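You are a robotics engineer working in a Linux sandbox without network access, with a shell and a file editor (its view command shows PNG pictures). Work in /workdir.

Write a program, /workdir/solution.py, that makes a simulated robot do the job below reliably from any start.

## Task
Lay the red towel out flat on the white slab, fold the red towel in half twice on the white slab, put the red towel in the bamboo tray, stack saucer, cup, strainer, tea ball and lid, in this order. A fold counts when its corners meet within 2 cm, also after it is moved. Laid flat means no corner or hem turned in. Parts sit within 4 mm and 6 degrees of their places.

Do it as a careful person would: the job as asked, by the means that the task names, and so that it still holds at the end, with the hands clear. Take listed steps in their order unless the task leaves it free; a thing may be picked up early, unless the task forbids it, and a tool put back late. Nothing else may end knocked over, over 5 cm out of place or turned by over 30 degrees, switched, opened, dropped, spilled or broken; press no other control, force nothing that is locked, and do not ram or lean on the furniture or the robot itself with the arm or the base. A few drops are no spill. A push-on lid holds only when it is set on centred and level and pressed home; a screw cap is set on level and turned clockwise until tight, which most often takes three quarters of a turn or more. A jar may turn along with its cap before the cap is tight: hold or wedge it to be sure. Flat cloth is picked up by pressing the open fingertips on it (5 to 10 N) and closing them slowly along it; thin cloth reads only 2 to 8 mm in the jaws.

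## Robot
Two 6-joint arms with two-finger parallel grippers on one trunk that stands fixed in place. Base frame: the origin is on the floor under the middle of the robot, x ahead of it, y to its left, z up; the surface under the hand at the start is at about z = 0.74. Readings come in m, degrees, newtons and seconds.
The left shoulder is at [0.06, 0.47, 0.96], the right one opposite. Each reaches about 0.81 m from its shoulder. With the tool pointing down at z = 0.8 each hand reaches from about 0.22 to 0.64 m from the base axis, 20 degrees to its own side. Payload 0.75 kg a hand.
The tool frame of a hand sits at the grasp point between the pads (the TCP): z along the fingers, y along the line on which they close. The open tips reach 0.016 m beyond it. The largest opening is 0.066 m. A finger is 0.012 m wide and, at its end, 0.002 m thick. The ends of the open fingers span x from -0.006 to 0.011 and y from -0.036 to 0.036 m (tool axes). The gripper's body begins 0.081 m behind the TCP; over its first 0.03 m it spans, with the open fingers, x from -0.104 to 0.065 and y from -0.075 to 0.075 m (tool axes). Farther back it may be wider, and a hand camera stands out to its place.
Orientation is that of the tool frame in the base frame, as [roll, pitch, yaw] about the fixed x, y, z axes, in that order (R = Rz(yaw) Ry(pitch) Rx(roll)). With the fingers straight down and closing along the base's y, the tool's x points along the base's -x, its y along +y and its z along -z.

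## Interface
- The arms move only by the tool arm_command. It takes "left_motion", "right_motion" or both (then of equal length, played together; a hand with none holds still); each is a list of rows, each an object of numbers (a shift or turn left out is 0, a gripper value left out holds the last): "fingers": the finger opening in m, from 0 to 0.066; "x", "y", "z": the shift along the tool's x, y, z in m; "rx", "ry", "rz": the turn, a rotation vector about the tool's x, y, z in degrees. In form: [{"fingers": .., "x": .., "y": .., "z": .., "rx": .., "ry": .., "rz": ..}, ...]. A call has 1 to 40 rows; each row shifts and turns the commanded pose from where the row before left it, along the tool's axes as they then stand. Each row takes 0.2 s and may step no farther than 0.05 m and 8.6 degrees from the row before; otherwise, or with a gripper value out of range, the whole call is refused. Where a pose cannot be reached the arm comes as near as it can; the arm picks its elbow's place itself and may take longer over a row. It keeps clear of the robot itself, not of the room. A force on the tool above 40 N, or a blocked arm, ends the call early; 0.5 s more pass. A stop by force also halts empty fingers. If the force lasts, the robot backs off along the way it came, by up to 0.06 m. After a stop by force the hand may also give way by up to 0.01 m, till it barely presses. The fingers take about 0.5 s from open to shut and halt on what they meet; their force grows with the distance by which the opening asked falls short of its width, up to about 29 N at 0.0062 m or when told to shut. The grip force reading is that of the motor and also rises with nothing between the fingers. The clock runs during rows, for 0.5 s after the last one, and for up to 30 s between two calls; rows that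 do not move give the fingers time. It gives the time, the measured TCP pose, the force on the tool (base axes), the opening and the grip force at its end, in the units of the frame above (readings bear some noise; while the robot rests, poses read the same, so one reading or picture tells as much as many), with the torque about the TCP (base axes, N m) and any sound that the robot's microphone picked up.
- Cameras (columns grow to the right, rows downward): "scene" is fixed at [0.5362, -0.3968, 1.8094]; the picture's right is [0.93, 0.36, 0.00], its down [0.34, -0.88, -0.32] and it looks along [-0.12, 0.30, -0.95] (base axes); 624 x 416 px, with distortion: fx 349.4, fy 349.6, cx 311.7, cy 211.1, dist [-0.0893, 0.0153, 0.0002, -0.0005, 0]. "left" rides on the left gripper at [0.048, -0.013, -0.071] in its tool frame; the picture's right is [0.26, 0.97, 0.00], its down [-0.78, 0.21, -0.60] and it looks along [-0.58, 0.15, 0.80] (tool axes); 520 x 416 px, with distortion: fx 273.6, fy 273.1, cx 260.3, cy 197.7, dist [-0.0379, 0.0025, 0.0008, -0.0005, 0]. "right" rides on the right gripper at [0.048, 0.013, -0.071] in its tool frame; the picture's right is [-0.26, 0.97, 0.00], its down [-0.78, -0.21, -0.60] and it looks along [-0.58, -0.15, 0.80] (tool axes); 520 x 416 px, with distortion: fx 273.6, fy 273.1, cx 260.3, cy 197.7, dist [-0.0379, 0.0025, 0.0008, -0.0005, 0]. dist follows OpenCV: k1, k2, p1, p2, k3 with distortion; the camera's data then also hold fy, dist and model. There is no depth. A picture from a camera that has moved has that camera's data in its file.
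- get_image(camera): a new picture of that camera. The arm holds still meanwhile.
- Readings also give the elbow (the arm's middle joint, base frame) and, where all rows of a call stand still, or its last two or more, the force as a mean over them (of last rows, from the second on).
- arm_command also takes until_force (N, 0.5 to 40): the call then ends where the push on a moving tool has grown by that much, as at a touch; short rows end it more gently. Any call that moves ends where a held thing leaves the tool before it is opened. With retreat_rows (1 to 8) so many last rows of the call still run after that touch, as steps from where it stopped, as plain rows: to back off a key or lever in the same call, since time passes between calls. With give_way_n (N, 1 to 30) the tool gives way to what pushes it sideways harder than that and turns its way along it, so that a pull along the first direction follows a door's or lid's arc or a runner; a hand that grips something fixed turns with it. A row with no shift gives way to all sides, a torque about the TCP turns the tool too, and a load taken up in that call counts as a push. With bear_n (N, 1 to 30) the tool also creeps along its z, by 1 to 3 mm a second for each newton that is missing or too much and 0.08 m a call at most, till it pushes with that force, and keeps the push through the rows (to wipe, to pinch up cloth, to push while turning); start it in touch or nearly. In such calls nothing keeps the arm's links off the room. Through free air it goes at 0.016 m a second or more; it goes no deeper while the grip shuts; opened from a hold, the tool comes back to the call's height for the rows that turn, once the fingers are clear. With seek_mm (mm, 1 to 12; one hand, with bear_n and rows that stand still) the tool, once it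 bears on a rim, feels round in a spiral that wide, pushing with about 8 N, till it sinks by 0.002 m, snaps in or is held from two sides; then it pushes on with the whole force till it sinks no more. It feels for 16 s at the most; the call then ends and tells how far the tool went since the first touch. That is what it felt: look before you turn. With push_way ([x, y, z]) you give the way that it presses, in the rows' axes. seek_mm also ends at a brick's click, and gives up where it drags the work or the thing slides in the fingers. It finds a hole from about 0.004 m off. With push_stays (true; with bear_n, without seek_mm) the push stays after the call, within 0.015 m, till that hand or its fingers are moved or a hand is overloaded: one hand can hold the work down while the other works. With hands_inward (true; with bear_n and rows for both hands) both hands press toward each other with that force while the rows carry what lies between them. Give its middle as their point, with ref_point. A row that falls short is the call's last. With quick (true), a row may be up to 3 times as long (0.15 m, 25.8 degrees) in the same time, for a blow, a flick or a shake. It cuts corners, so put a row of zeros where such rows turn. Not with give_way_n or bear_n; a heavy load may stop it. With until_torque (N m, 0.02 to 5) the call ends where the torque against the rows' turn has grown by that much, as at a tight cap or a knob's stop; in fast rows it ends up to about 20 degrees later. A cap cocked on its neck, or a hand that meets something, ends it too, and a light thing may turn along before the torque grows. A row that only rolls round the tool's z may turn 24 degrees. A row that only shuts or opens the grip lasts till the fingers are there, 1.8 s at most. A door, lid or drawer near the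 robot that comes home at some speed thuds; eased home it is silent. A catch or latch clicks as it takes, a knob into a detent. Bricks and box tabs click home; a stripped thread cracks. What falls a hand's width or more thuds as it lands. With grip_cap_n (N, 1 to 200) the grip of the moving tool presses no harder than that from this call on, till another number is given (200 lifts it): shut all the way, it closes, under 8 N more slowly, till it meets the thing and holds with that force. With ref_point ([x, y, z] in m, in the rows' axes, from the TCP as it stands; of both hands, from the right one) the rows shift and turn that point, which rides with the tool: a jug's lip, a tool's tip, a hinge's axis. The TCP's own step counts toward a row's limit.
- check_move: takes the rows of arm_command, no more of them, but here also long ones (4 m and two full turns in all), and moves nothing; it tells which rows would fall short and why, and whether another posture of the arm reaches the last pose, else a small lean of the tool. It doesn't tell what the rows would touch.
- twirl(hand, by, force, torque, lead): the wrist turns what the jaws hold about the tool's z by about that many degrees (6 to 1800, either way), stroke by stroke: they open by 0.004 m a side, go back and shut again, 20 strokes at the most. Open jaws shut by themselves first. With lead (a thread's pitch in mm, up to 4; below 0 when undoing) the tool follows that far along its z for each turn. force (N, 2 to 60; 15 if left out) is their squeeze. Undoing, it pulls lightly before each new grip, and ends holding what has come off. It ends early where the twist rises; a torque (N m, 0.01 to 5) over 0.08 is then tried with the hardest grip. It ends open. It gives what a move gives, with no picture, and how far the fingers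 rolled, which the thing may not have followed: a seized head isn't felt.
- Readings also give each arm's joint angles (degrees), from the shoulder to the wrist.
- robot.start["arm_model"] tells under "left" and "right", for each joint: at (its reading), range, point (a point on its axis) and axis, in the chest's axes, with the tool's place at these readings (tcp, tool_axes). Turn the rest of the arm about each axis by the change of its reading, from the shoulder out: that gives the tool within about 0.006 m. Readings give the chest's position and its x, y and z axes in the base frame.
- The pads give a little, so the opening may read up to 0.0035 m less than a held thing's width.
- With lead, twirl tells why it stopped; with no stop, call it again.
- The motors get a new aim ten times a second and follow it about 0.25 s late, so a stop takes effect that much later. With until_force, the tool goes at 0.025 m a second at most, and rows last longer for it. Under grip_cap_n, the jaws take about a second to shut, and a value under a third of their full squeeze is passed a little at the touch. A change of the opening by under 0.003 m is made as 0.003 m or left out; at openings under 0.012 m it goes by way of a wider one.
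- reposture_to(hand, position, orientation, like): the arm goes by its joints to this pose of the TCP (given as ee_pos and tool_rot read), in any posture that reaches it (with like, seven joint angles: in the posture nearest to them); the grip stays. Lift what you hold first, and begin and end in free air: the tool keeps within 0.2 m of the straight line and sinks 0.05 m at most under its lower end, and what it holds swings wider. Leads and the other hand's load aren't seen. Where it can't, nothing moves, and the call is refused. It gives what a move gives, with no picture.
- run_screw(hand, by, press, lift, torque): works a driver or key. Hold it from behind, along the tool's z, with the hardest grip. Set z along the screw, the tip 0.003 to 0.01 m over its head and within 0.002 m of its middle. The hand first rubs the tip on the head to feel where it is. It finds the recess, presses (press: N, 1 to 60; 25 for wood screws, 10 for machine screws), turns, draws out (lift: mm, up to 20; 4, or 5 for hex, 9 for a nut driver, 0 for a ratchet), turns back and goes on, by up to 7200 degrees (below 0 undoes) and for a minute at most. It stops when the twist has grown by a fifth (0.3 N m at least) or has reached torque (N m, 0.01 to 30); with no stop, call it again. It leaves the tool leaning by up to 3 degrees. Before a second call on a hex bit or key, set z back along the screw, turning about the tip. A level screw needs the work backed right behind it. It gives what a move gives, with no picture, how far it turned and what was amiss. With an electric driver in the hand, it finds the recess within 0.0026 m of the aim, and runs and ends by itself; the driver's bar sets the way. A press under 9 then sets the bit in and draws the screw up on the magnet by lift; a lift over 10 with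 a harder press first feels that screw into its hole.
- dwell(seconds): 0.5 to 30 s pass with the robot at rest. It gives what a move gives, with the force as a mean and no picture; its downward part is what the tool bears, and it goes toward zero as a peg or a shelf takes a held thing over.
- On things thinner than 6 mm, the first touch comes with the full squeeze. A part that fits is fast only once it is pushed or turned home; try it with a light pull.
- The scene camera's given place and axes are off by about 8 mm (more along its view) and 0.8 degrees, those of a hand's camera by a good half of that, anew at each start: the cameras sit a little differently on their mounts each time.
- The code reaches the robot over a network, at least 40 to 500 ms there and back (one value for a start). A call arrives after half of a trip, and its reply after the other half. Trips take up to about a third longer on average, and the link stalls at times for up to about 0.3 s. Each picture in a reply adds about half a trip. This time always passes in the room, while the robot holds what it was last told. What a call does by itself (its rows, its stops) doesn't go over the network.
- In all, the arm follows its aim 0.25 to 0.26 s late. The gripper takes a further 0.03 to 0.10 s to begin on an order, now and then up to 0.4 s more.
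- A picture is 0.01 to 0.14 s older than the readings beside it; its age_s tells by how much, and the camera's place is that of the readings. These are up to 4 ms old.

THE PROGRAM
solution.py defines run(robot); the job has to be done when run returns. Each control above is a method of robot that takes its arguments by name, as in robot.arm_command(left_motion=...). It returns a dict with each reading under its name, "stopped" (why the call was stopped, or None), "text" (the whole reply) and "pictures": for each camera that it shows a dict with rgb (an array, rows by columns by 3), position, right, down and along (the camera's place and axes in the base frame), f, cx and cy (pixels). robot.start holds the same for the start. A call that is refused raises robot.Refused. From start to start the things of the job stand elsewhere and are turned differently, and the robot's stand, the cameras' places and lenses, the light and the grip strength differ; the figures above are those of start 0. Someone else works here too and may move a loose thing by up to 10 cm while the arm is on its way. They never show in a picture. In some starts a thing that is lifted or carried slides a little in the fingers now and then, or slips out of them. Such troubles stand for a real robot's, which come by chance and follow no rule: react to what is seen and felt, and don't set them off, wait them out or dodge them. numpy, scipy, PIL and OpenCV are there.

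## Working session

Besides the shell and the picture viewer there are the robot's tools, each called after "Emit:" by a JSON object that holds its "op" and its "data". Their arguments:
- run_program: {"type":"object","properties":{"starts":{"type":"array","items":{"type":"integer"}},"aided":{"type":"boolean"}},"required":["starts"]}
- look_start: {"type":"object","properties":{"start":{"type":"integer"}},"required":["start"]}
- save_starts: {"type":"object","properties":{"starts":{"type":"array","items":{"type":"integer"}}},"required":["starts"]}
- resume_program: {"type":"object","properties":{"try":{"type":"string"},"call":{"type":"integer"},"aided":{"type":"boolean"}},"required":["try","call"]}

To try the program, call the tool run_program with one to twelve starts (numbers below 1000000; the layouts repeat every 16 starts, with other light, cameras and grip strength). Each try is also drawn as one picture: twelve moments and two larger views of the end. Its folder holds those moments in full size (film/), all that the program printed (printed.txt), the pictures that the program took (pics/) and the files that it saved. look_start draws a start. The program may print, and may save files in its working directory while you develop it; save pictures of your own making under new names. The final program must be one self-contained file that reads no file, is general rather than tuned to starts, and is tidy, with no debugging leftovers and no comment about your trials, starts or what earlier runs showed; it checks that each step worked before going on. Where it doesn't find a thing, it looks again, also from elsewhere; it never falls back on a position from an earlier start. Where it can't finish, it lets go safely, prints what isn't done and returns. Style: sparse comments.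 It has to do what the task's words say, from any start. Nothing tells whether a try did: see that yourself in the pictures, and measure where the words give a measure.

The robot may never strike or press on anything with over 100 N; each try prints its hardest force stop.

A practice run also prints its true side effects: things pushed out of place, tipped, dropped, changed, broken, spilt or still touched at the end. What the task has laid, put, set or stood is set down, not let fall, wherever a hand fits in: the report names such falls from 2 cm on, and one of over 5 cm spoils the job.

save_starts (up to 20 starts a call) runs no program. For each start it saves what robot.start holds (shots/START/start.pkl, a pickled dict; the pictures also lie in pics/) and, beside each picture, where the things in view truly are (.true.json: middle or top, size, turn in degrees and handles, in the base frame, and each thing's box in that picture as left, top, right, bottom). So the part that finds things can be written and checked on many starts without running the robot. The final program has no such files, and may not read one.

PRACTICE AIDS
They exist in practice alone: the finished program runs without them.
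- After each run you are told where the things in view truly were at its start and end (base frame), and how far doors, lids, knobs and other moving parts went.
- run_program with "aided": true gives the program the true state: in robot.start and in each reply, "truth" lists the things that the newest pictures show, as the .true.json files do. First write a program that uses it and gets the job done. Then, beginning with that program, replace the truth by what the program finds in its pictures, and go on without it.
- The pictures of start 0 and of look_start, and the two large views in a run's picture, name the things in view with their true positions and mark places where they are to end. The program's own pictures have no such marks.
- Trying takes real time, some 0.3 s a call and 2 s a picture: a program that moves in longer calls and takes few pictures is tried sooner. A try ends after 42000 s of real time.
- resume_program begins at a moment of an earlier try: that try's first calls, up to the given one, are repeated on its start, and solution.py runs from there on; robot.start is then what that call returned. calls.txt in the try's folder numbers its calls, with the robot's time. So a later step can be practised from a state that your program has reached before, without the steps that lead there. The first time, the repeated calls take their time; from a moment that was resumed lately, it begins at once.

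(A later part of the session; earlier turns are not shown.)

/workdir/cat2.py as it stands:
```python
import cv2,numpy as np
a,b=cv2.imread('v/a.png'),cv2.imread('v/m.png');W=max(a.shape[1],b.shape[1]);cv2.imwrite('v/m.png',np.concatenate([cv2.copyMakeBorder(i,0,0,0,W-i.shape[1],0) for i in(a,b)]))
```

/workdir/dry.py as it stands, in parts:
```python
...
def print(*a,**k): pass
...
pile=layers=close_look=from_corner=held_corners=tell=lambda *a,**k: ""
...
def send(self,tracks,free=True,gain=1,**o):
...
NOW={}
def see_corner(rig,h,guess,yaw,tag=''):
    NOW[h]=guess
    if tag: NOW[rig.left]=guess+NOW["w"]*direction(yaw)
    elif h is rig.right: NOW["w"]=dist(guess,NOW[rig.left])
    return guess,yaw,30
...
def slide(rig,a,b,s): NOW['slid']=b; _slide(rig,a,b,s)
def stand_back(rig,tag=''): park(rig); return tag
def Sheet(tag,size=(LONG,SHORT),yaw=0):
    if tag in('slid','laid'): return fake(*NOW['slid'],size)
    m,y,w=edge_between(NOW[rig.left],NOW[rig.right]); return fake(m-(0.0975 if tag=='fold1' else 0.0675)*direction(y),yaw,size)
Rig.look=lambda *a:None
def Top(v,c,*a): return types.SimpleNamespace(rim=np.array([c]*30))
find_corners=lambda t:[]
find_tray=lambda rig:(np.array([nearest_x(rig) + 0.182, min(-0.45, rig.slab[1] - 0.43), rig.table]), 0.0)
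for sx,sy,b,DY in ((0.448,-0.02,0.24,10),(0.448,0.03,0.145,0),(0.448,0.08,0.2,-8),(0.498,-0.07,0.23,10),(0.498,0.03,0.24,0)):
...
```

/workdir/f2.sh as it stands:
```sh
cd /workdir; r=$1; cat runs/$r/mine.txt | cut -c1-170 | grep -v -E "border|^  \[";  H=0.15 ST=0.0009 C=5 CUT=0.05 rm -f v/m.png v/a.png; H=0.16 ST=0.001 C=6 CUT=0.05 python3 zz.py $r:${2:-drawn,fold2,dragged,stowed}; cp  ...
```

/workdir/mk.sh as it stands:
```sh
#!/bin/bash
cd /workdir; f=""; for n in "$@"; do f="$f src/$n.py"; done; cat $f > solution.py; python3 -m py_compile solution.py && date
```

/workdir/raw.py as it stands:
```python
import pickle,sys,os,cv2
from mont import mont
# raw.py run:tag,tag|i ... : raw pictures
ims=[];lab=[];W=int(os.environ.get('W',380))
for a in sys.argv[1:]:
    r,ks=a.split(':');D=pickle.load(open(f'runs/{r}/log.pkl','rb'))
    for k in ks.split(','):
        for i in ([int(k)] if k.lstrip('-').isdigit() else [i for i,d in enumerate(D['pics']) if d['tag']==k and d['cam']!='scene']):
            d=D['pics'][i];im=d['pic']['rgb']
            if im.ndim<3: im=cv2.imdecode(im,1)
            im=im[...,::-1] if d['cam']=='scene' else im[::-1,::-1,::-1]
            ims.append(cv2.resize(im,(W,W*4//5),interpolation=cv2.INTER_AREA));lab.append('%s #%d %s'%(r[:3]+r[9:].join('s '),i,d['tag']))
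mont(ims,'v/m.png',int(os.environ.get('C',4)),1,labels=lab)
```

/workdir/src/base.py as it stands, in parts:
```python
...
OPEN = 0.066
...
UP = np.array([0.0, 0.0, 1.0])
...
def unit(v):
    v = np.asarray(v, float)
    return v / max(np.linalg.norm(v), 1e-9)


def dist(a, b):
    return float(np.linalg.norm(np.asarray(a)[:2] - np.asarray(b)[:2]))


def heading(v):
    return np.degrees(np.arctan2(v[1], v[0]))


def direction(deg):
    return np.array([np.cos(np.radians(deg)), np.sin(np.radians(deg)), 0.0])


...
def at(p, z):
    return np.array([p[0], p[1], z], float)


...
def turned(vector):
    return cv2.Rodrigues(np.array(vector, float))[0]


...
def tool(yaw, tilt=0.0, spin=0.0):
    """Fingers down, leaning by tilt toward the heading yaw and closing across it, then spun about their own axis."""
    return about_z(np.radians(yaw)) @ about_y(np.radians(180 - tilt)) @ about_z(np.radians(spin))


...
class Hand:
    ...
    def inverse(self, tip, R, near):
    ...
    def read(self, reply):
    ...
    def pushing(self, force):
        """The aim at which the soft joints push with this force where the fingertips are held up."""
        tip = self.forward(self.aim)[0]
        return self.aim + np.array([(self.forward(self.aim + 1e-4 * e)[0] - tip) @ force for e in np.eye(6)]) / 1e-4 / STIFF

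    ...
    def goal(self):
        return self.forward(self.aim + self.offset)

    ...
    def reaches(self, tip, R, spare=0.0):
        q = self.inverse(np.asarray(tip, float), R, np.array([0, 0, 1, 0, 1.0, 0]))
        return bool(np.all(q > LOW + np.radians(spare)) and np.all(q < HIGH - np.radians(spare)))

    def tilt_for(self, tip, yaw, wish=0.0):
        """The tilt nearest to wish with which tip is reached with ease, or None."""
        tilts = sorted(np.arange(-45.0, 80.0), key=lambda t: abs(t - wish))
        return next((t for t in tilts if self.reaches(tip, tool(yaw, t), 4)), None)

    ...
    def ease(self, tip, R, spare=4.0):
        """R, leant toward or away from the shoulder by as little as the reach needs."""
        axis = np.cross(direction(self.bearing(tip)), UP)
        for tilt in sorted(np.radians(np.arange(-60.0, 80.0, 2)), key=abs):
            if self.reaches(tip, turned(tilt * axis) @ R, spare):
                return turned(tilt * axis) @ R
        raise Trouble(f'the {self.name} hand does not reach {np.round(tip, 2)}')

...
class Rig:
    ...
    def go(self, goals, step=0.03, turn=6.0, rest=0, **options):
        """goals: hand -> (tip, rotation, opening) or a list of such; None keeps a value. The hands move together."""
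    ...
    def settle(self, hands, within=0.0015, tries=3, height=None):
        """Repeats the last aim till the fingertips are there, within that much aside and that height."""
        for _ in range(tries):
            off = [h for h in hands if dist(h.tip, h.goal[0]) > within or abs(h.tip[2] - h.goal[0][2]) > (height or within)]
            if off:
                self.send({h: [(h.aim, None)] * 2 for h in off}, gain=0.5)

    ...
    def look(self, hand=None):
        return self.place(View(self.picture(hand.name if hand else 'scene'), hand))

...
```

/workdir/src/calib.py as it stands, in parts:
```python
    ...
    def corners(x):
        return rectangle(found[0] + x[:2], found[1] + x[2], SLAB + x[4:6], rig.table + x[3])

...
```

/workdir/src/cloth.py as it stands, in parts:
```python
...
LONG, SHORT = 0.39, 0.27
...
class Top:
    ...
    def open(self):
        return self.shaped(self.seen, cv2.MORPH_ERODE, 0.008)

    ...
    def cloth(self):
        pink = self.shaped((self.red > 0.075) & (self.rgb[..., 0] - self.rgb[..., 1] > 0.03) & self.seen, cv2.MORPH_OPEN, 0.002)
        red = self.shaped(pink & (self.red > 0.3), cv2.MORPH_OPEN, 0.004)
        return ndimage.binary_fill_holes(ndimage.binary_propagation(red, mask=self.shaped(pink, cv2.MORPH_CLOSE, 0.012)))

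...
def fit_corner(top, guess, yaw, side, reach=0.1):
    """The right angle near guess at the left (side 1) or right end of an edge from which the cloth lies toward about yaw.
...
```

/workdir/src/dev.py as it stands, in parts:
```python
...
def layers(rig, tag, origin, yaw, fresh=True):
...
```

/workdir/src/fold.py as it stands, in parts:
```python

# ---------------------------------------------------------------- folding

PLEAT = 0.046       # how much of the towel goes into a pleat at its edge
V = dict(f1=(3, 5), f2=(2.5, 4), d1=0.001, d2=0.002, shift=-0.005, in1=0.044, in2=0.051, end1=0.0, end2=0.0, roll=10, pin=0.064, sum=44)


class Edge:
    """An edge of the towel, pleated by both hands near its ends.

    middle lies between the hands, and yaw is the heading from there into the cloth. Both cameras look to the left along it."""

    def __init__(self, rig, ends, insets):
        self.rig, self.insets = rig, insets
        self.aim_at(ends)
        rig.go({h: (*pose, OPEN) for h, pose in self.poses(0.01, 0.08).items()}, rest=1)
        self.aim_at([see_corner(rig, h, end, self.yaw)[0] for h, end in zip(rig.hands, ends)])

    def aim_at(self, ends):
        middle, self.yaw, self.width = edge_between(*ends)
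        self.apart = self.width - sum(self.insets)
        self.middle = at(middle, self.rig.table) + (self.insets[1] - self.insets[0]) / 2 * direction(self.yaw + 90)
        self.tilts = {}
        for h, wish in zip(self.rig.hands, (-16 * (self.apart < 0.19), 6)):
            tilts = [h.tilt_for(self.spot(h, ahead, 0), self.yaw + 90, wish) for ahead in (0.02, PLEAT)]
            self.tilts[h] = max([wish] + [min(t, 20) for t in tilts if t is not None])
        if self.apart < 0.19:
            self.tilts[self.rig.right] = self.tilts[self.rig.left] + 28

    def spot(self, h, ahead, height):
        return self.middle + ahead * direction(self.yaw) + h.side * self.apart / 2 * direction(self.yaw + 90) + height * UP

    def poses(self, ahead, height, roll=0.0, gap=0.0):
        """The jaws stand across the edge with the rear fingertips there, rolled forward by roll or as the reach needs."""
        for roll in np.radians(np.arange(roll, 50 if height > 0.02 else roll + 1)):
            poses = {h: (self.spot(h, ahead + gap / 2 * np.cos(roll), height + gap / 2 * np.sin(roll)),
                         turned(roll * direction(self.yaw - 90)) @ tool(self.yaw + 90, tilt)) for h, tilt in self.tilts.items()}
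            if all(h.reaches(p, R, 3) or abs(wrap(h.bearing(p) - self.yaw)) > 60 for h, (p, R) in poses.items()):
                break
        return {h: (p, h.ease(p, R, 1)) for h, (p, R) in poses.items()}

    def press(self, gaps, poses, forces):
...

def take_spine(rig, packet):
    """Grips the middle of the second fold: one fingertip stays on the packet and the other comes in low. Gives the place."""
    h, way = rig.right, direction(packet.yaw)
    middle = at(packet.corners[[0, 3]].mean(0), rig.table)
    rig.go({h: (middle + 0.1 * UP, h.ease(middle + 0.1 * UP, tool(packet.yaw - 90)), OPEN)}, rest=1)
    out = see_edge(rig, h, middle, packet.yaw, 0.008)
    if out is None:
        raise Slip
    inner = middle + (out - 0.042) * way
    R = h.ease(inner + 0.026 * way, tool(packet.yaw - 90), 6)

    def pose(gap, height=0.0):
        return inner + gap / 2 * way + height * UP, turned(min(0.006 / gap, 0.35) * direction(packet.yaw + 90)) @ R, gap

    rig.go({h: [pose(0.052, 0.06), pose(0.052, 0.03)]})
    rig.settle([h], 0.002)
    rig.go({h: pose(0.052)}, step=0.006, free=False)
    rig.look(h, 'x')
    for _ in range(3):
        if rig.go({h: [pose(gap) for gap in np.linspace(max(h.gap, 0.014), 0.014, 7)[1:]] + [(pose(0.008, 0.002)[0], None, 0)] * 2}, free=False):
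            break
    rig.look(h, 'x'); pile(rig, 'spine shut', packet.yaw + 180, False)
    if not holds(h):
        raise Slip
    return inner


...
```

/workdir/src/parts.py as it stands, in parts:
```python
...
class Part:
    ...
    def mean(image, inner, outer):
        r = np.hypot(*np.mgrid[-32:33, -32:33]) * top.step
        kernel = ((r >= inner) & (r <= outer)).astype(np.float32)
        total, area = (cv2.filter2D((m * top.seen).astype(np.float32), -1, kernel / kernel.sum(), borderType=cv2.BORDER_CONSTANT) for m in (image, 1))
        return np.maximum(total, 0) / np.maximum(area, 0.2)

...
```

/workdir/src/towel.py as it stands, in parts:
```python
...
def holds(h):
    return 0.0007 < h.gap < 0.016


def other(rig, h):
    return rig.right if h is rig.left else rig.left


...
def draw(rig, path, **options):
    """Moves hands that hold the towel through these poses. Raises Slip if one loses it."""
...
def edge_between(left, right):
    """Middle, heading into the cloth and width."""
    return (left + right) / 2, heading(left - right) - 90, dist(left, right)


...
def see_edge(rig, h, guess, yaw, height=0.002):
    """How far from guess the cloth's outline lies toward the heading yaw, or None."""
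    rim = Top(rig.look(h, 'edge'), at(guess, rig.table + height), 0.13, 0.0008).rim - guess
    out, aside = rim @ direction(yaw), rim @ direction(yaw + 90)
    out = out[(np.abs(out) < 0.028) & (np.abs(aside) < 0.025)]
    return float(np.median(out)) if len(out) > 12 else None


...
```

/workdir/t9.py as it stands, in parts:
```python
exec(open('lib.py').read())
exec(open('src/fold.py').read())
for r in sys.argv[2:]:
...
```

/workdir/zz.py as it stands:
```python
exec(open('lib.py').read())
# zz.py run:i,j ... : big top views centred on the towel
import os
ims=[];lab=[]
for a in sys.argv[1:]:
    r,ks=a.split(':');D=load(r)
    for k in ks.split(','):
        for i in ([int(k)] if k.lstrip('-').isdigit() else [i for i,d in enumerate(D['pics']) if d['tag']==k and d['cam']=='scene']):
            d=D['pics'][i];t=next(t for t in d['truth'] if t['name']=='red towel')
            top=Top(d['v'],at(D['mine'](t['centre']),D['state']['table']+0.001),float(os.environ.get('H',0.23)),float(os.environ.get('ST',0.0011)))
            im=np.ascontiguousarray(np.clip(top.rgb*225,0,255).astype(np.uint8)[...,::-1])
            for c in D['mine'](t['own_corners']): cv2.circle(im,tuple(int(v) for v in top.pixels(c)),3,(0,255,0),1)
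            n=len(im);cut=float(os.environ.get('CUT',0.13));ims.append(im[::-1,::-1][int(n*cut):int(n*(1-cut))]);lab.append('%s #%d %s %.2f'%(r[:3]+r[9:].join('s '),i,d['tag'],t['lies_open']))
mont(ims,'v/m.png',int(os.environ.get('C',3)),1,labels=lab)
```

View /workdir/v/m.png

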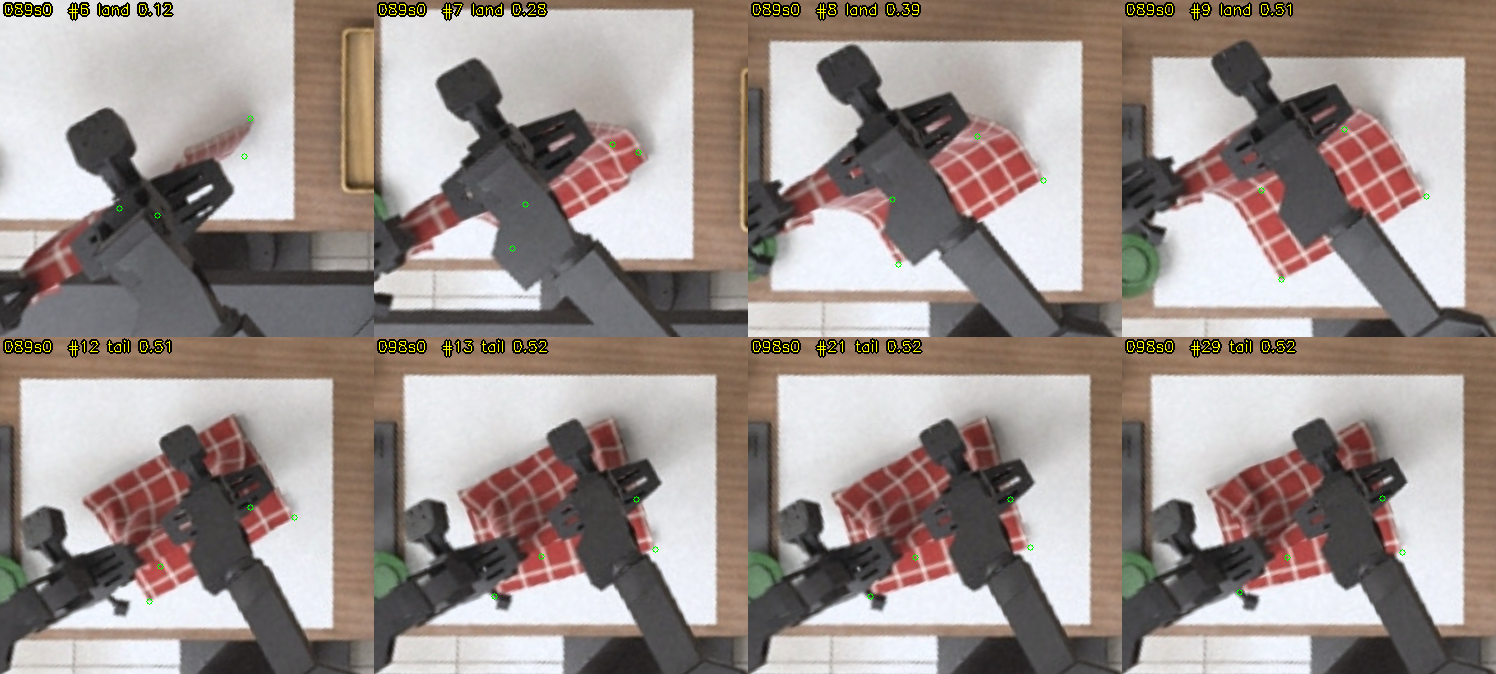

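```bash
cd /workdir && python3 - <<'E'
s=open('src/fold.py').read()
tail=s[s.index('def take_spine'):]
head='''

# ---------------------------------------------------------------- folding

PLEAT = 0.046       # how much of the towel goes into a pleat at its edge
V = dict(f1=6, hem=0.008, f2=(1.5, 4), lead=0.5, d2=0.002, shift=0.008, in2=0.053, end2=0.0)


class Edge:
    """An edge of the towel for both hands. middle lies between them, and yaw is the heading from there into the cloth."""

    def __init__(self, rig, ends):
        self.rig = rig
        self.aim_at(ends)
        rig.go({h: (*pose, OPEN) for h, pose in self.poses(0.01, 0.085).items()}, rest=1)
        self.aim_at([see_corner(rig, h, end, self.yaw)[0] for h, end in zip(rig.hands, ends)])

    def aim_at(self, ends):
        middle, self.yaw, self.width = edge_between(*ends)
        self.apart = self.width - sum(self.insets)
        self.middle = at(middle, self.rig.table) + (self.insets[1] - self.insets[0]) / 2 * direction(self.yaw + 90)

    def spot(self, h, ahead, height):
        return self.middle + ahead * direction(self.yaw) + h.side * self.apart / 2 * direction(self.yaw + 90) + height * UP

    def pleat(self, poses, forces):
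        """Shuts the jaws through poses(gap, height) while the fingertips push with these forces. True if both hold."""
        rig, gaps = self.rig, np.linspace(0.06, 0.014, 8)
        rig.go({h: [(*poses(0.06, height)[h], 0.06) for height in (0.05, 0.016)] for h in rig.hands})
        rig.settle(rig.hands, 0.002)
        rig.go(poses(0.06, 0.001), step=0.005, free=False)
        for _ in range(4):
            tracks = {h: [] for h in rig.hands}
            for gap in gaps:
                for (h, pose), force in zip(poses(gap, 0).items(), forces):
                    h.aim = h.inverse(*pose, h.aim + h.offset) - h.offset
                    tracks[h].append((h.pushing(force), gap))
            if rig.send(tracks, free=False):
                break
            gaps = gaps[min(np.abs(gaps - h.gap).argmin() for h in tracks):]
        for h in rig.hands: print('   pleat', h.name, h.gap, ((h.tip - poses(0.014, 0)[h][0]) @ np.array([direction(self.yaw), direction(self.yaw + 90), UP]).T * 1000).round(1), h.force); rig.look(h, 'x')
        for _ in range(3):
            if rig.go({h: [(*pose, 0)] * 2 for h, pose in poses(0.008, 0).items()}, free=False):
                break
        layers(rig, 'taken', self.middle, self.yaw)
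        return all(holds(h) for h in rig.hands)

    def lead(self, path, step):
        """Along a path of (way ahead of middle, height)."""
        draw(self.rig, [self.poses(*point) for point in path], step=step, rest=1, free=self.slack)

    def swing(self, middle, yaw, height, step):
        """Takes the hands to this middle and heading."""
        start, first, path = at((self.rig.left.goal[0] + self.rig.right.goal[0]) / 2, middle[2]), self.yaw, []
        for share in np.linspace(0, 1, 9)[1:]:
            self.middle, self.yaw = start + share * (middle - start), first + min(1.3 * share, 1) * (yaw - first)
            path.append(self.poses(0, height))
        draw(self.rig, path, step=step, rest=2, free=False)


class Hem(Edge):
    """A short edge, held by two pleats with the jaws along it. The left hand carries it higher by twice skew."""
    insets, skew, slack = (0.041, 0.041), 0.0, False

    def poses(self, ahead, height, lean=10.0):
        poses = {}
        for h in self.rig.hands:
            p = self.spot(h, ahead, height + h.side * np.interp(height, (0.12, 0.3), (0, self.skew)))
            tilt = height < 0.07 and h.tilt_for(p, self.yaw) or 0
            poses[h] = p, h.ease(p, turned(-np.radians(lean) * h.side * direction(self.yaw)) @ tool(self.yaw, tilt), 1.5)
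        return poses

    def take(self, force):
        def poses(gap, height):
            self.apart = np.interp(gap, (0.008, 0.06), (0.152, self.width - sum(self.insets)))
            return self.poses(V['hem'], height, np.interp(gap, (0.008, 0.03, 0.06), (7, 2.5, 0)))

        held = self.pleat(poses, [-force * UP] * 2)
        self.apart = max(dist(self.rig.left.tip, self.rig.right.tip), 0.148) + 0.004
        return held

    def land(self, tail, yaw):
        """Lays the hanging end down at about this place, and the cloth away from there. True if it lies square."""
        rig = self.rig
        self.swing(tail - 0.085 * direction(yaw), yaw, 0.42, 0.02)
        self.middle = tail
        layers(rig, 'hang', tail, yaw)
        self.lead([(-0.085, 0.37), (-0.05, 0.345), (-0.01, 0.325), (0.045, 0.3), (0.115, 0.26), (0.16, 0.2)], 0.016)
        top = Top(rig.look(None, 'land'), tail + 0.002 * UP, 0.26, 0.001)
        layers(rig, 'land', tail, yaw, False)
        seen = [fit_corner(top, tail + h.side * SHORT / 2 * direction(yaw + 90), yaw, h.side) for h in rig.hands]
        middle, heads, width = edge_between(seen[0][0], seen[1][0])
        print('   landed', middle - tail, 'yaw %.1f width %.3f' % (heads, width), [(s[1], round(s[2])) for s in seen])
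        if abs(width - SHORT) < 0.015 and abs(heads - yaw) < 5:
            self.middle, self.yaw = middle, heads
            return True
        self.skew += 0.0011 * np.clip(heads - yaw, -15, 15)
        self.lead([(0.12, 0.3), (0.05, 0.42)], 0.025)
        return False

    def close_in(self):
        """Brings the hem over the other one, each hand looking at its corner."""
        rig = self.rig
        for leg in [(0.155, 0.15), (0.1, 0.1), (0.055, 0.07), (0.035, 0.048)], [(0.022, 0.034)]:
            self.lead(leg, 0.014)
            ends = [self.middle + h.side * SHORT / 2 * direction(self.yaw + 90) for h in rig.hands]
            seen = [see_corner(rig, h, end, self.yaw, 'over') for h, end in zip(rig.hands, ends)]
            self.middle, self.yaw, _ = edge_between(*(point if legs > 15 and dist(point, end) < 0.016 else end for end, (point, _, legs) in zip(ends, seen)))
            layers(rig, 'over %.0f' % self.yaw, self.middle, self.yaw, False)

    def spread(self):
        """Lets go: the outer fingertips draw the pleats out along the table."""
        rig = self.rig
        first = dist(rig.left.tip, rig.right.tip)
        for _ in range(3):
            path = {h: [] for h in rig.hands}
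            for gap in np.linspace(min(h.gap for h in rig.hands), (SHORT - 0.022 - first) / 2, 7)[1:]:
                self.apart = first + gap
                for h, pose in self.poses(V['hem'], 0.052 * gap - 0.002, 6).items():
                    path[h].append((*pose, gap))
            if rig.go(path, free=False):
                break
        layers(rig, 'opened', self.middle, self.yaw)
        rig.go({h: (h.tip + 0.06 * UP,) for h in rig.hands}, step=0.02)
        [rig.look(h, 'x') for h in rig.hands]

    def lay(self, shift):
        rig = self.rig
        self.apart, self.middle = dist(rig.left.tip, rig.right.tip), self.middle + shift * direction(self.yaw - 90)
        self.lead([(V['hem'] + 0.005, 0.025, 7), (V['hem'], 0.014, 7)], 0.008)
        rig.settle(rig.hands, 0.002, height=0.004)
        self.lead([(V['hem'], -0.002, 7)], 0.006)
        layers(rig, 'down', self.middle, self.yaw)
        self.spread()


class Side(Edge):
    """Both layers of a side, held by a pleat along it. Both cameras look to the left."""
    insets, slack = (0.018, 0.028), True

    def poses(self, ahead, height, roll=0.0, gap=0.0):
        """The rear fingertips stand there, and the jaws are rolled forward by roll or as the reach needs."""
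        for roll in np.radians(np.arange(roll, 50 if height > 0.02 else roll + 1)):
            poses = {h: (self.spot(h, ahead + gap / 2 * np.cos(roll), height + gap / 2 * np.sin(roll)),
                         turned(roll * direction(self.yaw - 90)) @ tool(self.yaw + 90, tilt)) for h, tilt in zip(self.rig.hands, (-22, 6))}
            if self.rig.left.reaches(*poses[self.rig.left], 3):
                break
        return {h: (p, h.ease(p, R, 1)) for h, (p, R) in poses.items()}

    def take(self):
        """The inner fingertips hold the cloth down while the outer ones push its edge in along the table."""
        push = V['lead'] * direction(self.yaw) - UP
        held = self.pleat(lambda gap, height: self.poses(V['in2'] - gap / 2, height, min(np.degrees(V['d2'] / gap), 12)), np.outer(V['f2'], push))
        left, right = ((h.tip - self.middle) @ direction(self.yaw + 90 * h.side) - self.apart / 2 for h in self.rig.hands)
        self.insets, self.apart = (self.insets[0] - left, self.insets[1] - right), self.apart + left + right
        self.middle = self.middle + (left - right) / 2 * direction(self.yaw + 90)
        return held

    def bring_over(self, legs):
        """Moves the side over to the opposite one, looking after each leg where that lies. True if it showed."""
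        rig, seen = self.rig, False
        corner = self.middle + (self.apart / 2 + self.insets[1]) * direction(self.yaw - 90)
        for leg in legs:
            self.lead(leg, 0.012)
            point, _, clear = see_corner(rig, rig.right, corner, self.yaw + 90, 'over')
            if clear > 15:
                corner, out = point, see_edge(rig, rig.left, point + (self.width - 0.035) * direction(self.yaw + 90), self.yaw)
                self.yaw -= np.degrees((out or 0) / (self.width - 0.035))
                self.middle = at(corner, rig.table) + (self.insets[1] + self.apart / 2) * direction(self.yaw + 90)
                seen |= out is not None
            layers(rig, 'over %.0f %s' % (self.yaw, seen), self.middle, self.yaw, False)
        return seen

    def move_jaws(self, path):
        """Along a path of the rear fingertips' way ahead and height, the roll and the gap."""
        self.rig.go({h: [(*self.poses(*point)[h], point[3]) for point in path] for h in self.rig.hands}, step=0.008)

    def lay(self):
        self.middle = self.middle + V['end2'] * direction(self.yaw)
        self.lead([(-PLEAT - 0.003, 0.02), (-PLEAT, 0.012)], 0.008)
        layers(self.rig, 'down', self.middle, self.yaw)
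        self.move_jaws([(-0.052, 0.012, 0, 0.012), (-0.053, 0.013, 4, 0.03), (-0.056, 0.015, 9, 0.045), (-0.062, 0.035, 9, 0.045)])
        layers(self.rig, 'opened', self.middle, self.yaw); [self.rig.look(h, 'x') for h in self.rig.hands]
        self.move_jaws([(-0.03, 0.035, 0, 0.024)])
        self.rig.go(self.poses(-0.03, 0.005, 0, 0.024), step=0.008, free=False)
        self.move_jaws([(-0.03, 0.06, 0, 0.024)])
        layers(self.rig, 'patted', self.middle, self.yaw); [self.rig.look(h, 'x') for h in self.rig.hands]


def draw_aside(rig, sheet):
    """Draws the flat towel to where both hands reach its left edge."""
    shift = np.minimum([0.285, 0.09, 0] - at(sheet.corners[1], 0), 0)
    if np.linalg.norm(shift) < 0.012:
        return sheet
    centre = sheet.corners.mean(0)
    slide(rig, (centre, sheet.yaw), (centre + shift, sheet.yaw), {rig.right: 0.15 * unit(shift - [0, 0.03, 0])[:2]})
    return Sheet(stand_back(rig, 'slid'))


def first_fold(rig, sheet):
    """Hangs the towel up by a short edge, lays its other end down, and brings the held edge back onto that."""
    sheet = draw_aside(rig, sheet)
    for force in (V['f1'], 8, 10):
        hem = Hem(rig, sheet.corners[:2])
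        if abs(hem.width - SHORT) > 0.03:
            raise Slip
        if hem.take(force):
            break
        hem.spread()
        sheet = Sheet(stand_back(rig, 'laid'))
    hem.lead([(0.02, 0.08), (0.05, 0.2), (0.08, 0.42)], 0.02)
    corner = at([max(rig.slab[0] - 0.19, 0.3), min(0.03, rig.border - 0.13)], rig.table)
    if not any(hem.land(corner + SHORT / 2 * direction(-60), 30.0) for _ in range(4)):
        raise Slip
    hem.close_in()
    hem.lay(V['shift'])
    sheet = Sheet(stand_back(rig, 'fold1'), (SHORT, LONG / 2), hem.yaw)
    layers(rig, 'RESULT fold1', hem.middle, hem.yaw, False)
    if abs(sheet.share - 1.03) > 0.1 or np.abs(sheet.lack).max() > 0.025:
        raise Slip
    return sheet


def second_fold(rig, sheet):
    """Draws the towel near by its left side and turns that over onto the other."""
    side = Side(rig, sheet.corners[:2])
    if abs(side.width - LONG / 2) > 0.025 or not side.take():
        raise Slip
    side.lead([(0.048, 0.025, 4)], 0.012)
    tail, yaw = at([0.47, np.clip(rig.border - 0.21, -0.06, 0.015)], rig.table), -30.0
    side.swing(tail - 0.218 * direction(yaw), yaw, 0.036, 0.012)
    side.middle = tail + 0.015 * direction(yaw - 90)
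    if not side.bring_over([[(-0.195, 0.062), (-0.15, 0.085)], [(-0.1, 0.078)], [(-0.066, 0.052)], [(-0.052, 0.028)]]):
        raise Slip
    side.lay()
    sheet = Sheet(stand_back(rig, 'fold2'), (LONG / 2, SHORT / 2), side.yaw + 180)
    pile(rig, 'RESULT fold2', side.yaw, False)
    if abs(sheet.share - 1) > 0.2 or np.abs(sheet.lack).max() > 0.035:
        raise Slip
    return sheet


'''
open('src/fold.py','w').write(head+tail)
s=open('dry.py').read()
s=s.replace("find_corners=lambda t:[]","find_corners=lambda t:[]\nfit_corner=lambda top,g,yaw,side:(g,yaw,30)")
s=s.replace('''    if tag: NOW[rig.left]=guess+NOW["w"]*direction(yaw)
    elif h is rig.right: NOW["w"]=dist(guess,NOW[rig.left])''','''    if tag and NOW["w"]<0.22: NOW[rig.left]=guess+NOW["w"]*direction(yaw)
    elif h is rig.right: NOW["w"]=dist(guess,NOW[rig.left])''')
s=s.replace("m-(0.0975 if tag=='fold1' else 0.0675)*direction(y)","m-(-0.0975 if tag=='fold1' else 0.0675)*direction(y)")
open('dry.py','w').write(s)
E
python3 dry.py
```

```text
== 0.448 -0.02 0.24
  lay_out:992/stretch:950                    apart 243 joint 35.0 stand 213 low 352 tilt 35
  lay_out:992/stretch:952                    apart 253 joint 36.1 stand 345 low 359 tilt 35
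  lay_out:993                                apart 177 joint 17.6 stand 69 low 87 tilt 35
  first_fold:1371                            apart 17 joint 2.8 stand 60 low 87 tilt 46
  land:1245/swing:1218                       apart 42 joint 2.9 stand 313 low 434 tilt 44
== 0.448 0.03 0.145
  lay_out:992/stretch:952                    apart 253 joint 27.4 stand 329 low 359 tilt 35
  lay_out:993                                apart 177 joint 6.1 stand 69 low 87 tilt 35
  first_fold:1371                            apart 17 joint 2.8 stand 60 low 87 tilt 46
  land:1245/swing:1218                       apart 42 joint 2.9 stand 313 low 434 tilt 44
== 0.448 0.08 0.2
  lay_out:992/stretch:952                    apart 253 joint 40.3 stand 353 low 359 tilt 35
  lay_out:993                                apart 177 joint 18.8 stand 69 low 87 tilt 35
  first_fold:1371                            apart 17 joint 2.8 stand 60 low 87 tilt 46
  land:1245/swing:1218                       apart 42 joint 2.9 stand 313 low 434 tilt 44
== 0.498 -0.07 0.23
  lay_out:992/stretch:950                    apart 253 joint 7.7 stand 213 low 351 tilt 40
  lay_out:992/stretch:952                    apart 261 joint 5.3 stand 285 low 353 tilt 39
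  lay_out:993                                apart 177 joint 6.2 stand 106 low 87 tilt 46
  first_fold:1371                            apart 15 joint 1.9 stand 70 low 85 tilt 46
  land:1245/swing:1218                       apart 42 joint 1.6 stand 307 low 433 tilt 45
== 0.498 0.03 0.24
  lay_out:992/stretch:950                    apart 243 joint 22.7 stand 213 low 352 tilt 35
  lay_out:992/stretch:952                    apart 253 joint 24.0 stand 325 low 359 tilt 35
  lay_out:993                                apart 177 joint 6.3 stand 106 low 87 tilt 37
  first_fold:1371                            apart 15 joint 1.9 stand 70 low 85 tilt 46
  land:1245/swing:1218                       apart 42 joint 1.6 stand 307 low 433 tilt 45
```

```bash
cd /workdir && echo "dict()" > variant.txt && ./mk.sh base cam calib cloth dev towel flat tray fold e46
```

```text
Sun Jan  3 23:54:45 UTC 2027
```

Emit:
{"op": "resume_program", "data": {"try": "107_start0", "call": 98, "aided": true}}

```text
start 0: the program ran to its end; ended at 354 s after 114 calls; force stops 0; side effects: towel tray was pushed out of place; picture: runs/108_start0/film.png
truly, at the start (base frame, m): red towel middle [0.526, 0.111, 0.76], its own corners [[0.582, 0.207, 0.742], [0.473, 0.121, 0.741], [0.503, -0.007, 0.741], [0.597, 0.148, 0.744]], 25% lying open; white slab top [0.448, -0.02, 0.74], turned -90.0 degrees; towel tray top [0.464, -0.36, 0.746], turned -104.0 degrees; green saucer middle [0.318, 0.258, 0.757], turned -25.0 degrees; green tea cup middle [0.421, 0.372, 0.783], turned -90.0 degrees; tea strainer middle [0.634, 0.316, 0.761], turned 72.0 degrees; pressed tea ball middle [0.535, 0.277, 0.762], turned -91.0 degrees; green cup lid middle [0.309, 0.372, 0.766], turned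 86.0 degrees; tea board middle [0.423, 0.325, 0.747], turned -90.0 degrees
truly, at the end (base frame, m): red towel middle [0.431, -0.433, 0.755], its own corners [[0.534, -0.378, 0.747], [0.516, -0.403, 0.768], [0.532, -0.374, 0.747], [0.499, -0.416, 0.748]], 25% lying open; white slab top [0.448, -0.02, 0.74], turned -90.0 degrees; towel tray top [0.425, -0.448, 0.746], turned -90.0 degrees; green saucer middle [0.318, 0.258, 0.757], turned -25.0 degrees; green tea cup middle [0.421, 0.372, 0.783], turned -90.0 degrees; tea strainer middle [0.634, 0.316, 0.761], turned 72.0 degrees; pressed tea ball middle [0.535, 0.277, 0.762], turned -91.0 degrees; green cup lid middle [0.309, 0.372, 0.766], turned 86.0 degrees; bamboo tray middle [0.425, -0.448, 0.751], turned -90.0 degrees; tea board middle [0.423, 0.325, 0.747], turned -90.0 degrees
RESULT fold1 t=260 pairs 22 48 cross 217 277 all 277 [[-9, 135, 6], [3, 154, 4], [-5, -123, 1], [17, -80, 2]]
RESULT fold2 t=308 pairs 71 51 cross 53 70 all 71 [[29, -9, 3], [-41, -3, 11], [28, -7, 1], [-16, 19, 2]]
RESULT stowed t=354 pairs 37 53 cross 52 39 all 53 [[15, -13, 7], [-10, 4, 28], [19, -11, 7], [-24, 21, 8]]
```

```bash
cd /workdir && W=280 bash f2.sh 108_start0 land,fold1,fold2,dragged,stowed x,hover
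```

```text
VARIANT dict()
   sheet 0.999 yaw -2 [ 99. 107. 102. 109.] [8. 9. 6. 1.] [3. 6. 9. 4.]
   sheet 1.024 yaw -2 [ 99. 104. 103.  99.] [2. 0. 2. 0.] [5. 4. 9. 4.]
    corner left [551. 106.] yaw -90 legs 55
    corner right [280. 101.] yaw -88 legs 38
   pleat left 0.0149 [-2.   4.7  1.1] [ 6.8 -4.2  7.2]
   pleat right 0.0149 [-3.8 -9.5  3.6] [-2.7 -1.5  6.6]
taken t=207 pairs 389 392 cross 189 269 all 456 [[-4, 93, 1], [384, 117, 1], [380, -152, 2], [-8, -96, 2]] hands [8, 78, 3] [3, -79, 3] 0.003 0.0024
hang t=219 pairs 351 322 cross 173 247 all 407 [[-104, 87, 410], [-53, 86, 63], [-69, -159, 88], [-96, -86, 400]] hands [-88, 84, 425] [-89, -82, 420] 0.0029 0.0022
land t=226 pairs 250 245 cross 169 265 all 347 [[142, 88, 193], [-20, 90, 4], [18, -172, 1], [158, -80, 179]]
   landed [ 0.0119 -0.0441  0.    ] yaw 36.5 width 0.270 [(np.float64(38.0), 30), (np.float64(40.0), 29)]
hang t=232 pairs 352 322 cross 171 242 all 406 [[-106, 87, 413], [-60, 100, 64], [-26, -139, 86], [-96, -83, 395]] hands [-90, 83, 428] [-89, -83, 416] 0.0029 0.0022
land t=238 pairs 247 259 cross 169 267 all 349 [[144, 89, 195], [-9, 120, 4], [-25, -146, 1], [154, -78, 175]]
   landed [-0.0109 -0.0214  0.    ] yaw 26.9 width 0.272 [(np.float64(26.0), 43), (np.float64(28.0), 44)]
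    over left [299.  15.] yaw 25 legs 47
    over right [ 422. -231.] yaw 29 legs 49
over 27 t=242 pairs 62 67 cross 162 268 all 268 [[18, 86, 38], [2, 135, 4], [-1, -133, 1], [24, -76, 27]]
    over left [298.  15.] yaw 25 legs 48
    over right [ 423. -231.] yaw 29 legs 37
over 27 t=244 pairs 55 60 cross 162 268 all 268 [[8, 85, 26], [1, 135, 4], [-1, -133, 1], [15, -76, 14]]
down t=251 pairs 54 47 cross 172 267 all 267 [[-9, 89, 1], [1, 143, 4], [3, -125, 1], [19, -80, 2]] hands [7, 75, 3] [10, -77, 4] 0.0029 0.0022
opened t=253 pairs 23 51 cross 213 280 all 280 [[-8, 131, 1], [2, 151, 3], [0, -129, 1], [17, -81, 3]] hands [8, 96, 5] [10, -94, 4] 0.0479 0.0473
   sheet 0.985 yaw 27 [ 96. 116.  94. 110.] [19. -4. 24. -7.] [ 5. 12.  4. 11.]
RESULT fold1 t=260 pairs 22 48 cross 217 277 all 277 [[-9, 135, 6], [3, 154, 4], [-5, -123, 1], [17, -80, 2]]
    corner left [461. 103.] yaw -63 legs 49
    corner right [297.  24.] yaw -65 legs 33
!! hands 6 mm apart 271.6
   pleat left 0.0143 [-0.8  1.3  4.2] [13.8 -9.6  0.1]
   pleat right 0.0122 [6.6 4.7 1.8] [-5.1 -7.   9.2]
taken t=276 pairs 36 48 cross 201 238 all 242 [[38, -106, 34], [39, -93, 1], [277, -102, 1], [234, -80, 2]] hands [48, 69, 6] [50, -66, 3] 0.0025 0.0036
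    over right [ 433. -106.] yaw 62 legs 30
over -30 False t=286 pairs 39 47 cross 168 197 all 199 [[-167, -106, 118], [-184, -94, 85], [-6, -99, 1], [-48, -79, 2]]
    over right [ 431. -105.] yaw 62 legs 46
over -28 True t=289 pairs 38 47 cross 124 132 all 145 [[-93, -102, 114], [-108, -89, 81], [-3, -99, 1], [-45, -77, 2]]
    over right [ 430. -106.] yaw 62 legs 49
over -28 True t=291 pairs 35 47 cross 92 89 all 108 [[-71, -109, 84], [-76, -97, 52], [-3, -98, 1], [-45, -77, 2]]
    over right [ 431. -105.] yaw 64 legs 36
over -28 True t=293 pairs 38 47 cross 67 65 all 77 [[-47, -106, 63], [-61, -94, 30], [-3, -99, 1], [-45, -78, 2]]
down t=295 pairs 38 48 cross 55 54 all 60 [[-39, -106, 48], [-55, -94, 15], [-3, -99, 1], [-45, -77, 2]] hands [-42, 64, 16] [-46, -66, 14] 0.0025 0.0029
opened t=297 pairs 58 48 cross 55 65 all 65 [[-17, -98, 43], [-64, -90, 11], [0, -94, 1], [-43, -72, 2]] hands [-43, 73, 28] [-41, -71, 32] 0.0453 0.0449
patted t=303 pairs 71 51 cross 53 70 all 71 [[1, -96, 3], [-70, -90, 11], [-1, -95, 1], [-45, -69, 2]] hands [-20, 65, 56] [-17, -68, 58] 0.0243 0.0238
   sheet 1.013 yaw 153 [105. 102. 120. 140.] [-1. 19. 13. 18.] [ 4.  6. 19.  8.]
RESULT fold2 t=308 pairs 71 51 cross 53 70 all 71 [[29, -9, 3], [-41, -3, 11], [28, -7, 1], [-16, 19, 2]]
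      at [410. -82.] top 0.777 gap 0.066
   tray [ 0.4309 -0.4478  0.7581] 0.0 0.95
   tray [ 0.4328 -0.4503  0.7581] -1.5 0.86
spine shut t=324 pairs 82 51 cross 51 83 all 83 [[31, -10, 2], [-50, 0, 10], [32, -8, 1], [-12, 18, 2]]
      at [425. -89.] top 0.781 gap 0.0025
dragged t=334 pairs 87 51 cross 52 87 all 87 [[33, -8, 2], [-53, -4, 11], [33, -6, 1], [-13, 18, 2]]
      at [ 511. -191.] top 0.789 gap 0.0025
   sheet 1.028 yaw -101 [106. 106. 111. 123.] [-13.  19.  12.  24.] [ 9.  5. 11.  9.]
RESULT stowed t=354 pairs 37 53 cross 52 39 all 53 [[15, -13, 7], [-10, 4, 28], [19, -11, 7], [-24, 21, 8]]
      at [ 525. -393.] top 0.787 gap 0.066
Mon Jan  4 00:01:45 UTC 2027
```

View /workdir/v/m.png

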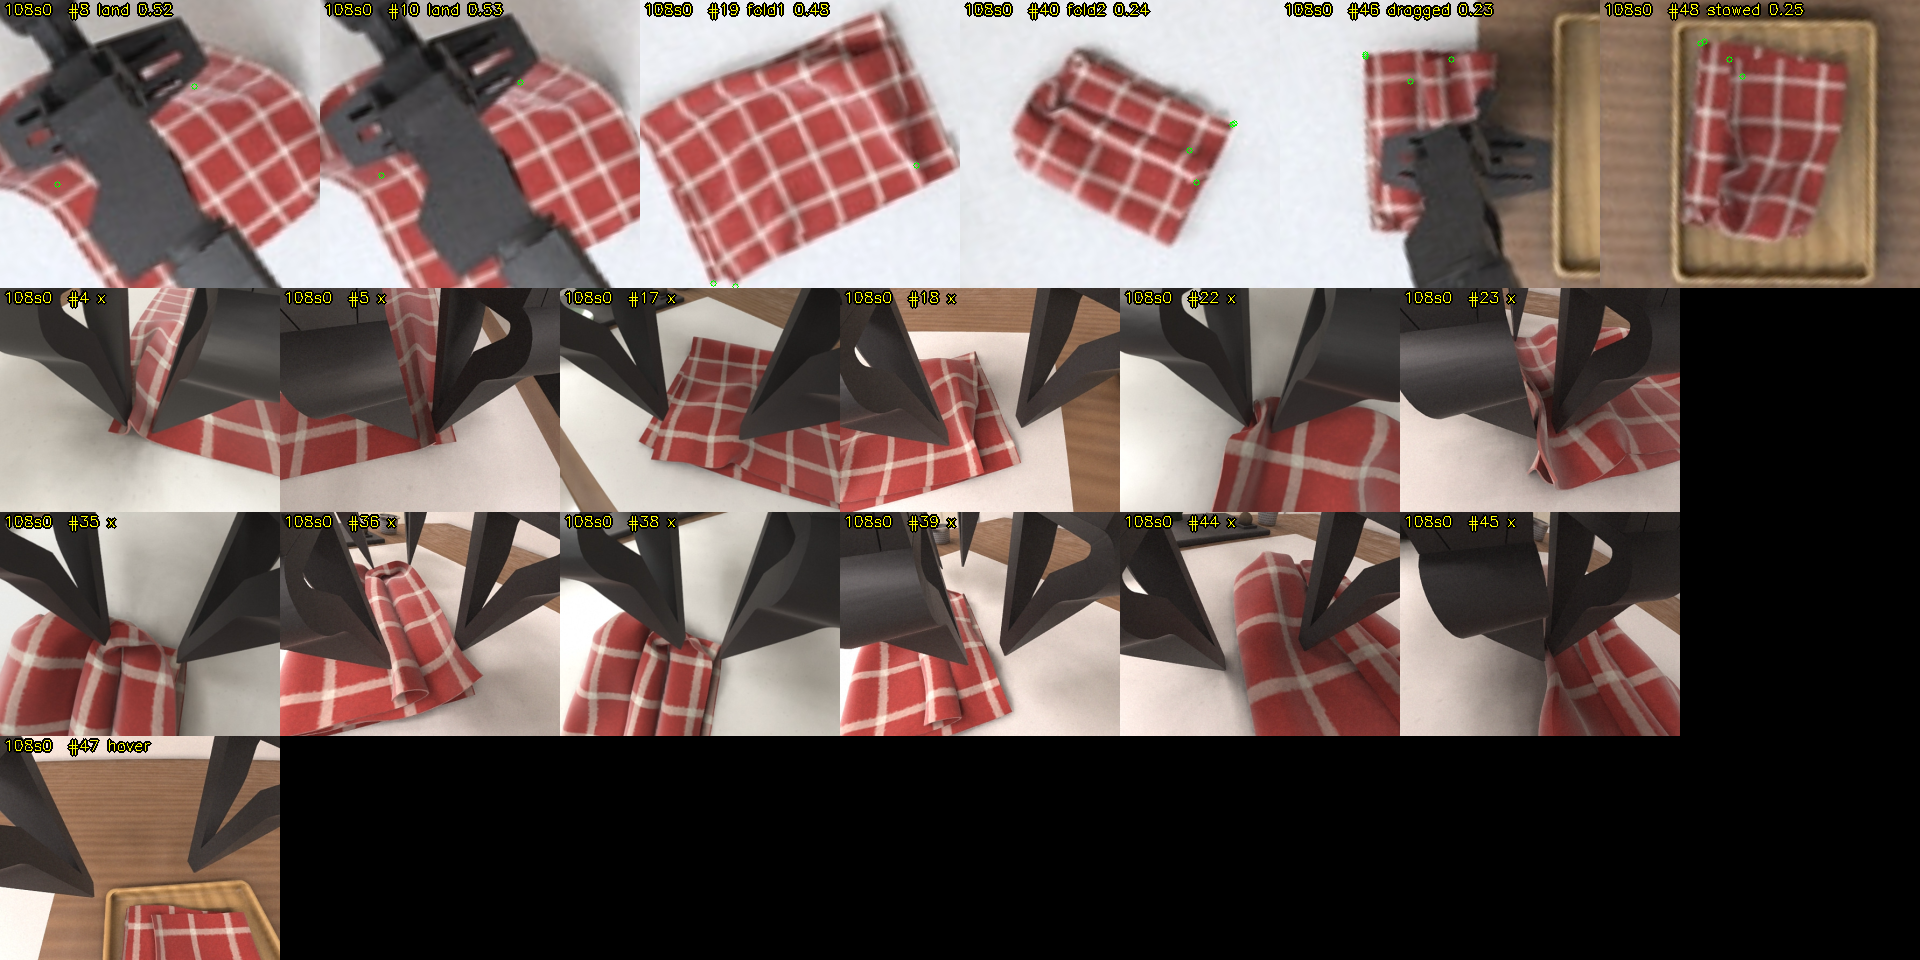

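```bash
cd /workdir; W=500 C=4 python3 raw.py 108_start0:13,14,17,18 089_start0:over1,down1
```

```text
(no output)
```

View /workdir/v/m.png

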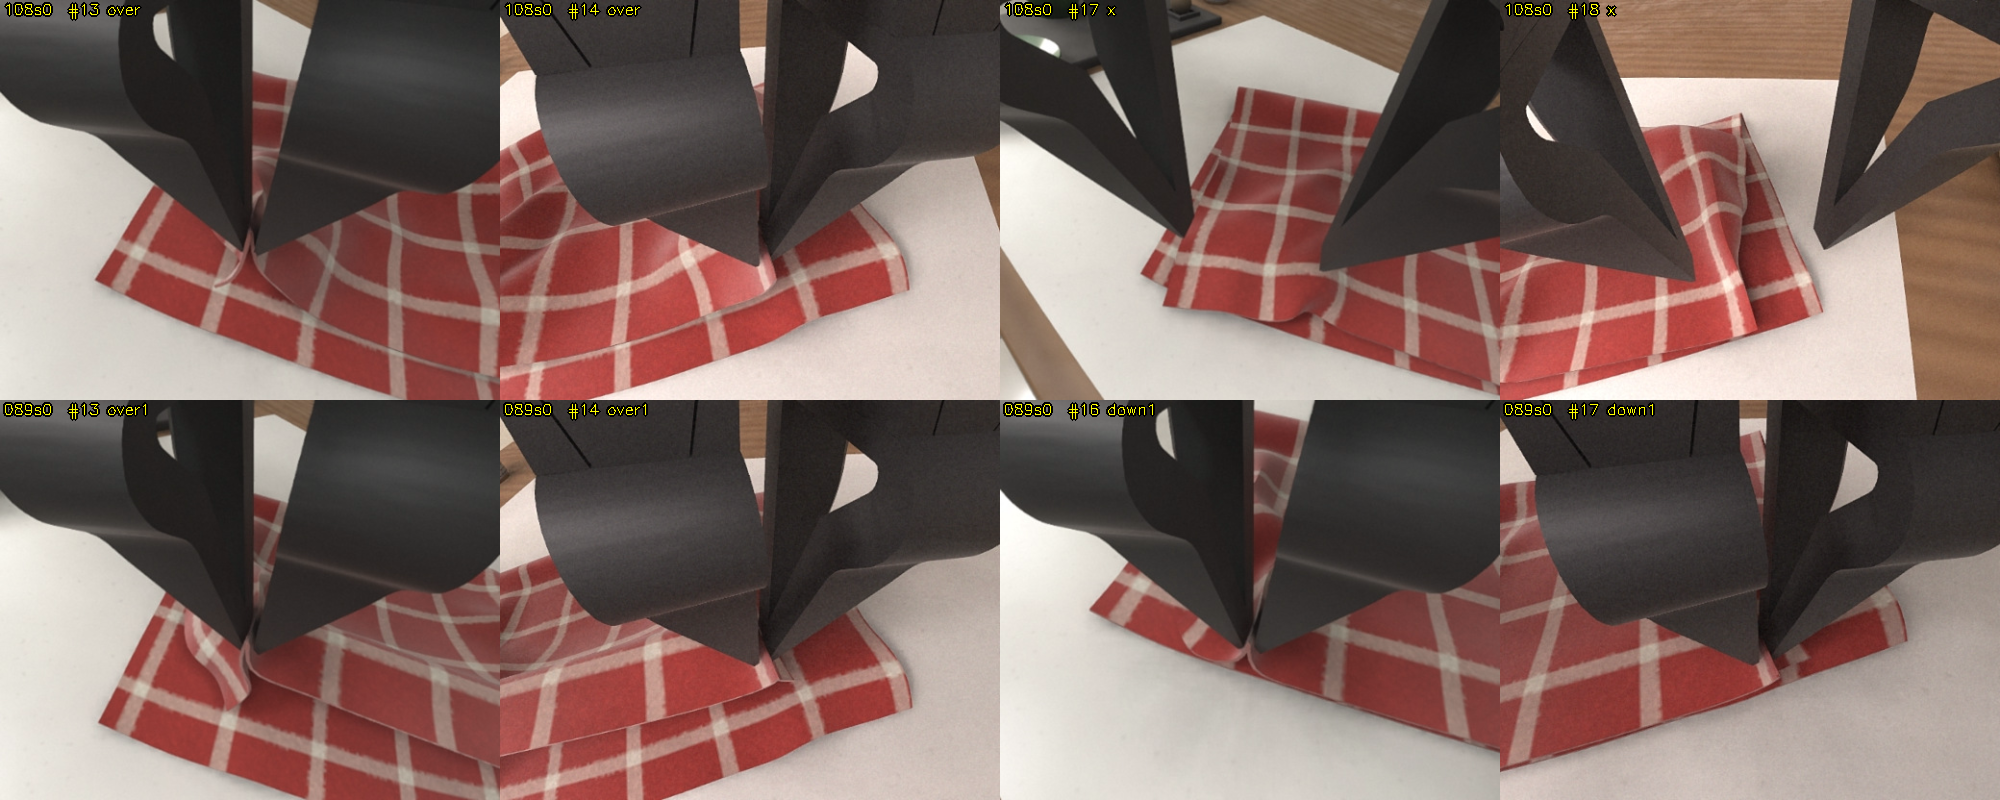

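```bash
cd /workdir && python3 - <<'E'
s=open('src/fold.py').read()
a=s.index("    def lay(self, shift):"); b=s.index("class Side")
s=s[:a]+'''    def lay(self, shift):
        """Each hand comes down moving inward, so that the corner which hangs from it trails outward."""
        rig, middle, path = self.rig, self.middle, []
        self.apart = dist(rig.left.tip, rig.right.tip)
        for aside, heights in (-0.022, (0.042, 0.032)), (-0.008, (0.036, 0.016)), (0.012, (0.03, 0.007)), (0.003, (0.016, 0.007)), (-shift, (0.007, 0.007)):
            self.middle = middle + aside * direction(self.yaw + 90)
            path.append({h: self.poses(V['hem'] + 0.002, height, 8)[h] for h, height in zip(rig.hands, heights)})
            self.apart -= 0.002
        draw(rig, path, step=0.007, free=False)
        layers(rig, 'low', self.middle, self.yaw)
        rig.settle(rig.hands, 0.002, height=0.006)
        self.lead([(V['hem'], -0.002, 7)], 0.006)
        layers(rig, 'down', self.middle, self.yaw); [rig.look(h, 'x') for h in rig.hands]
        self.spread()


'''+s[b:]
open('src/fold.py','w').write(s)
E
echo "dict()" > variant.txt && ./mk.sh base cam calib cloth dev towel flat tray fold e46
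```

```text
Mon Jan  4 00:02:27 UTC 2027
```

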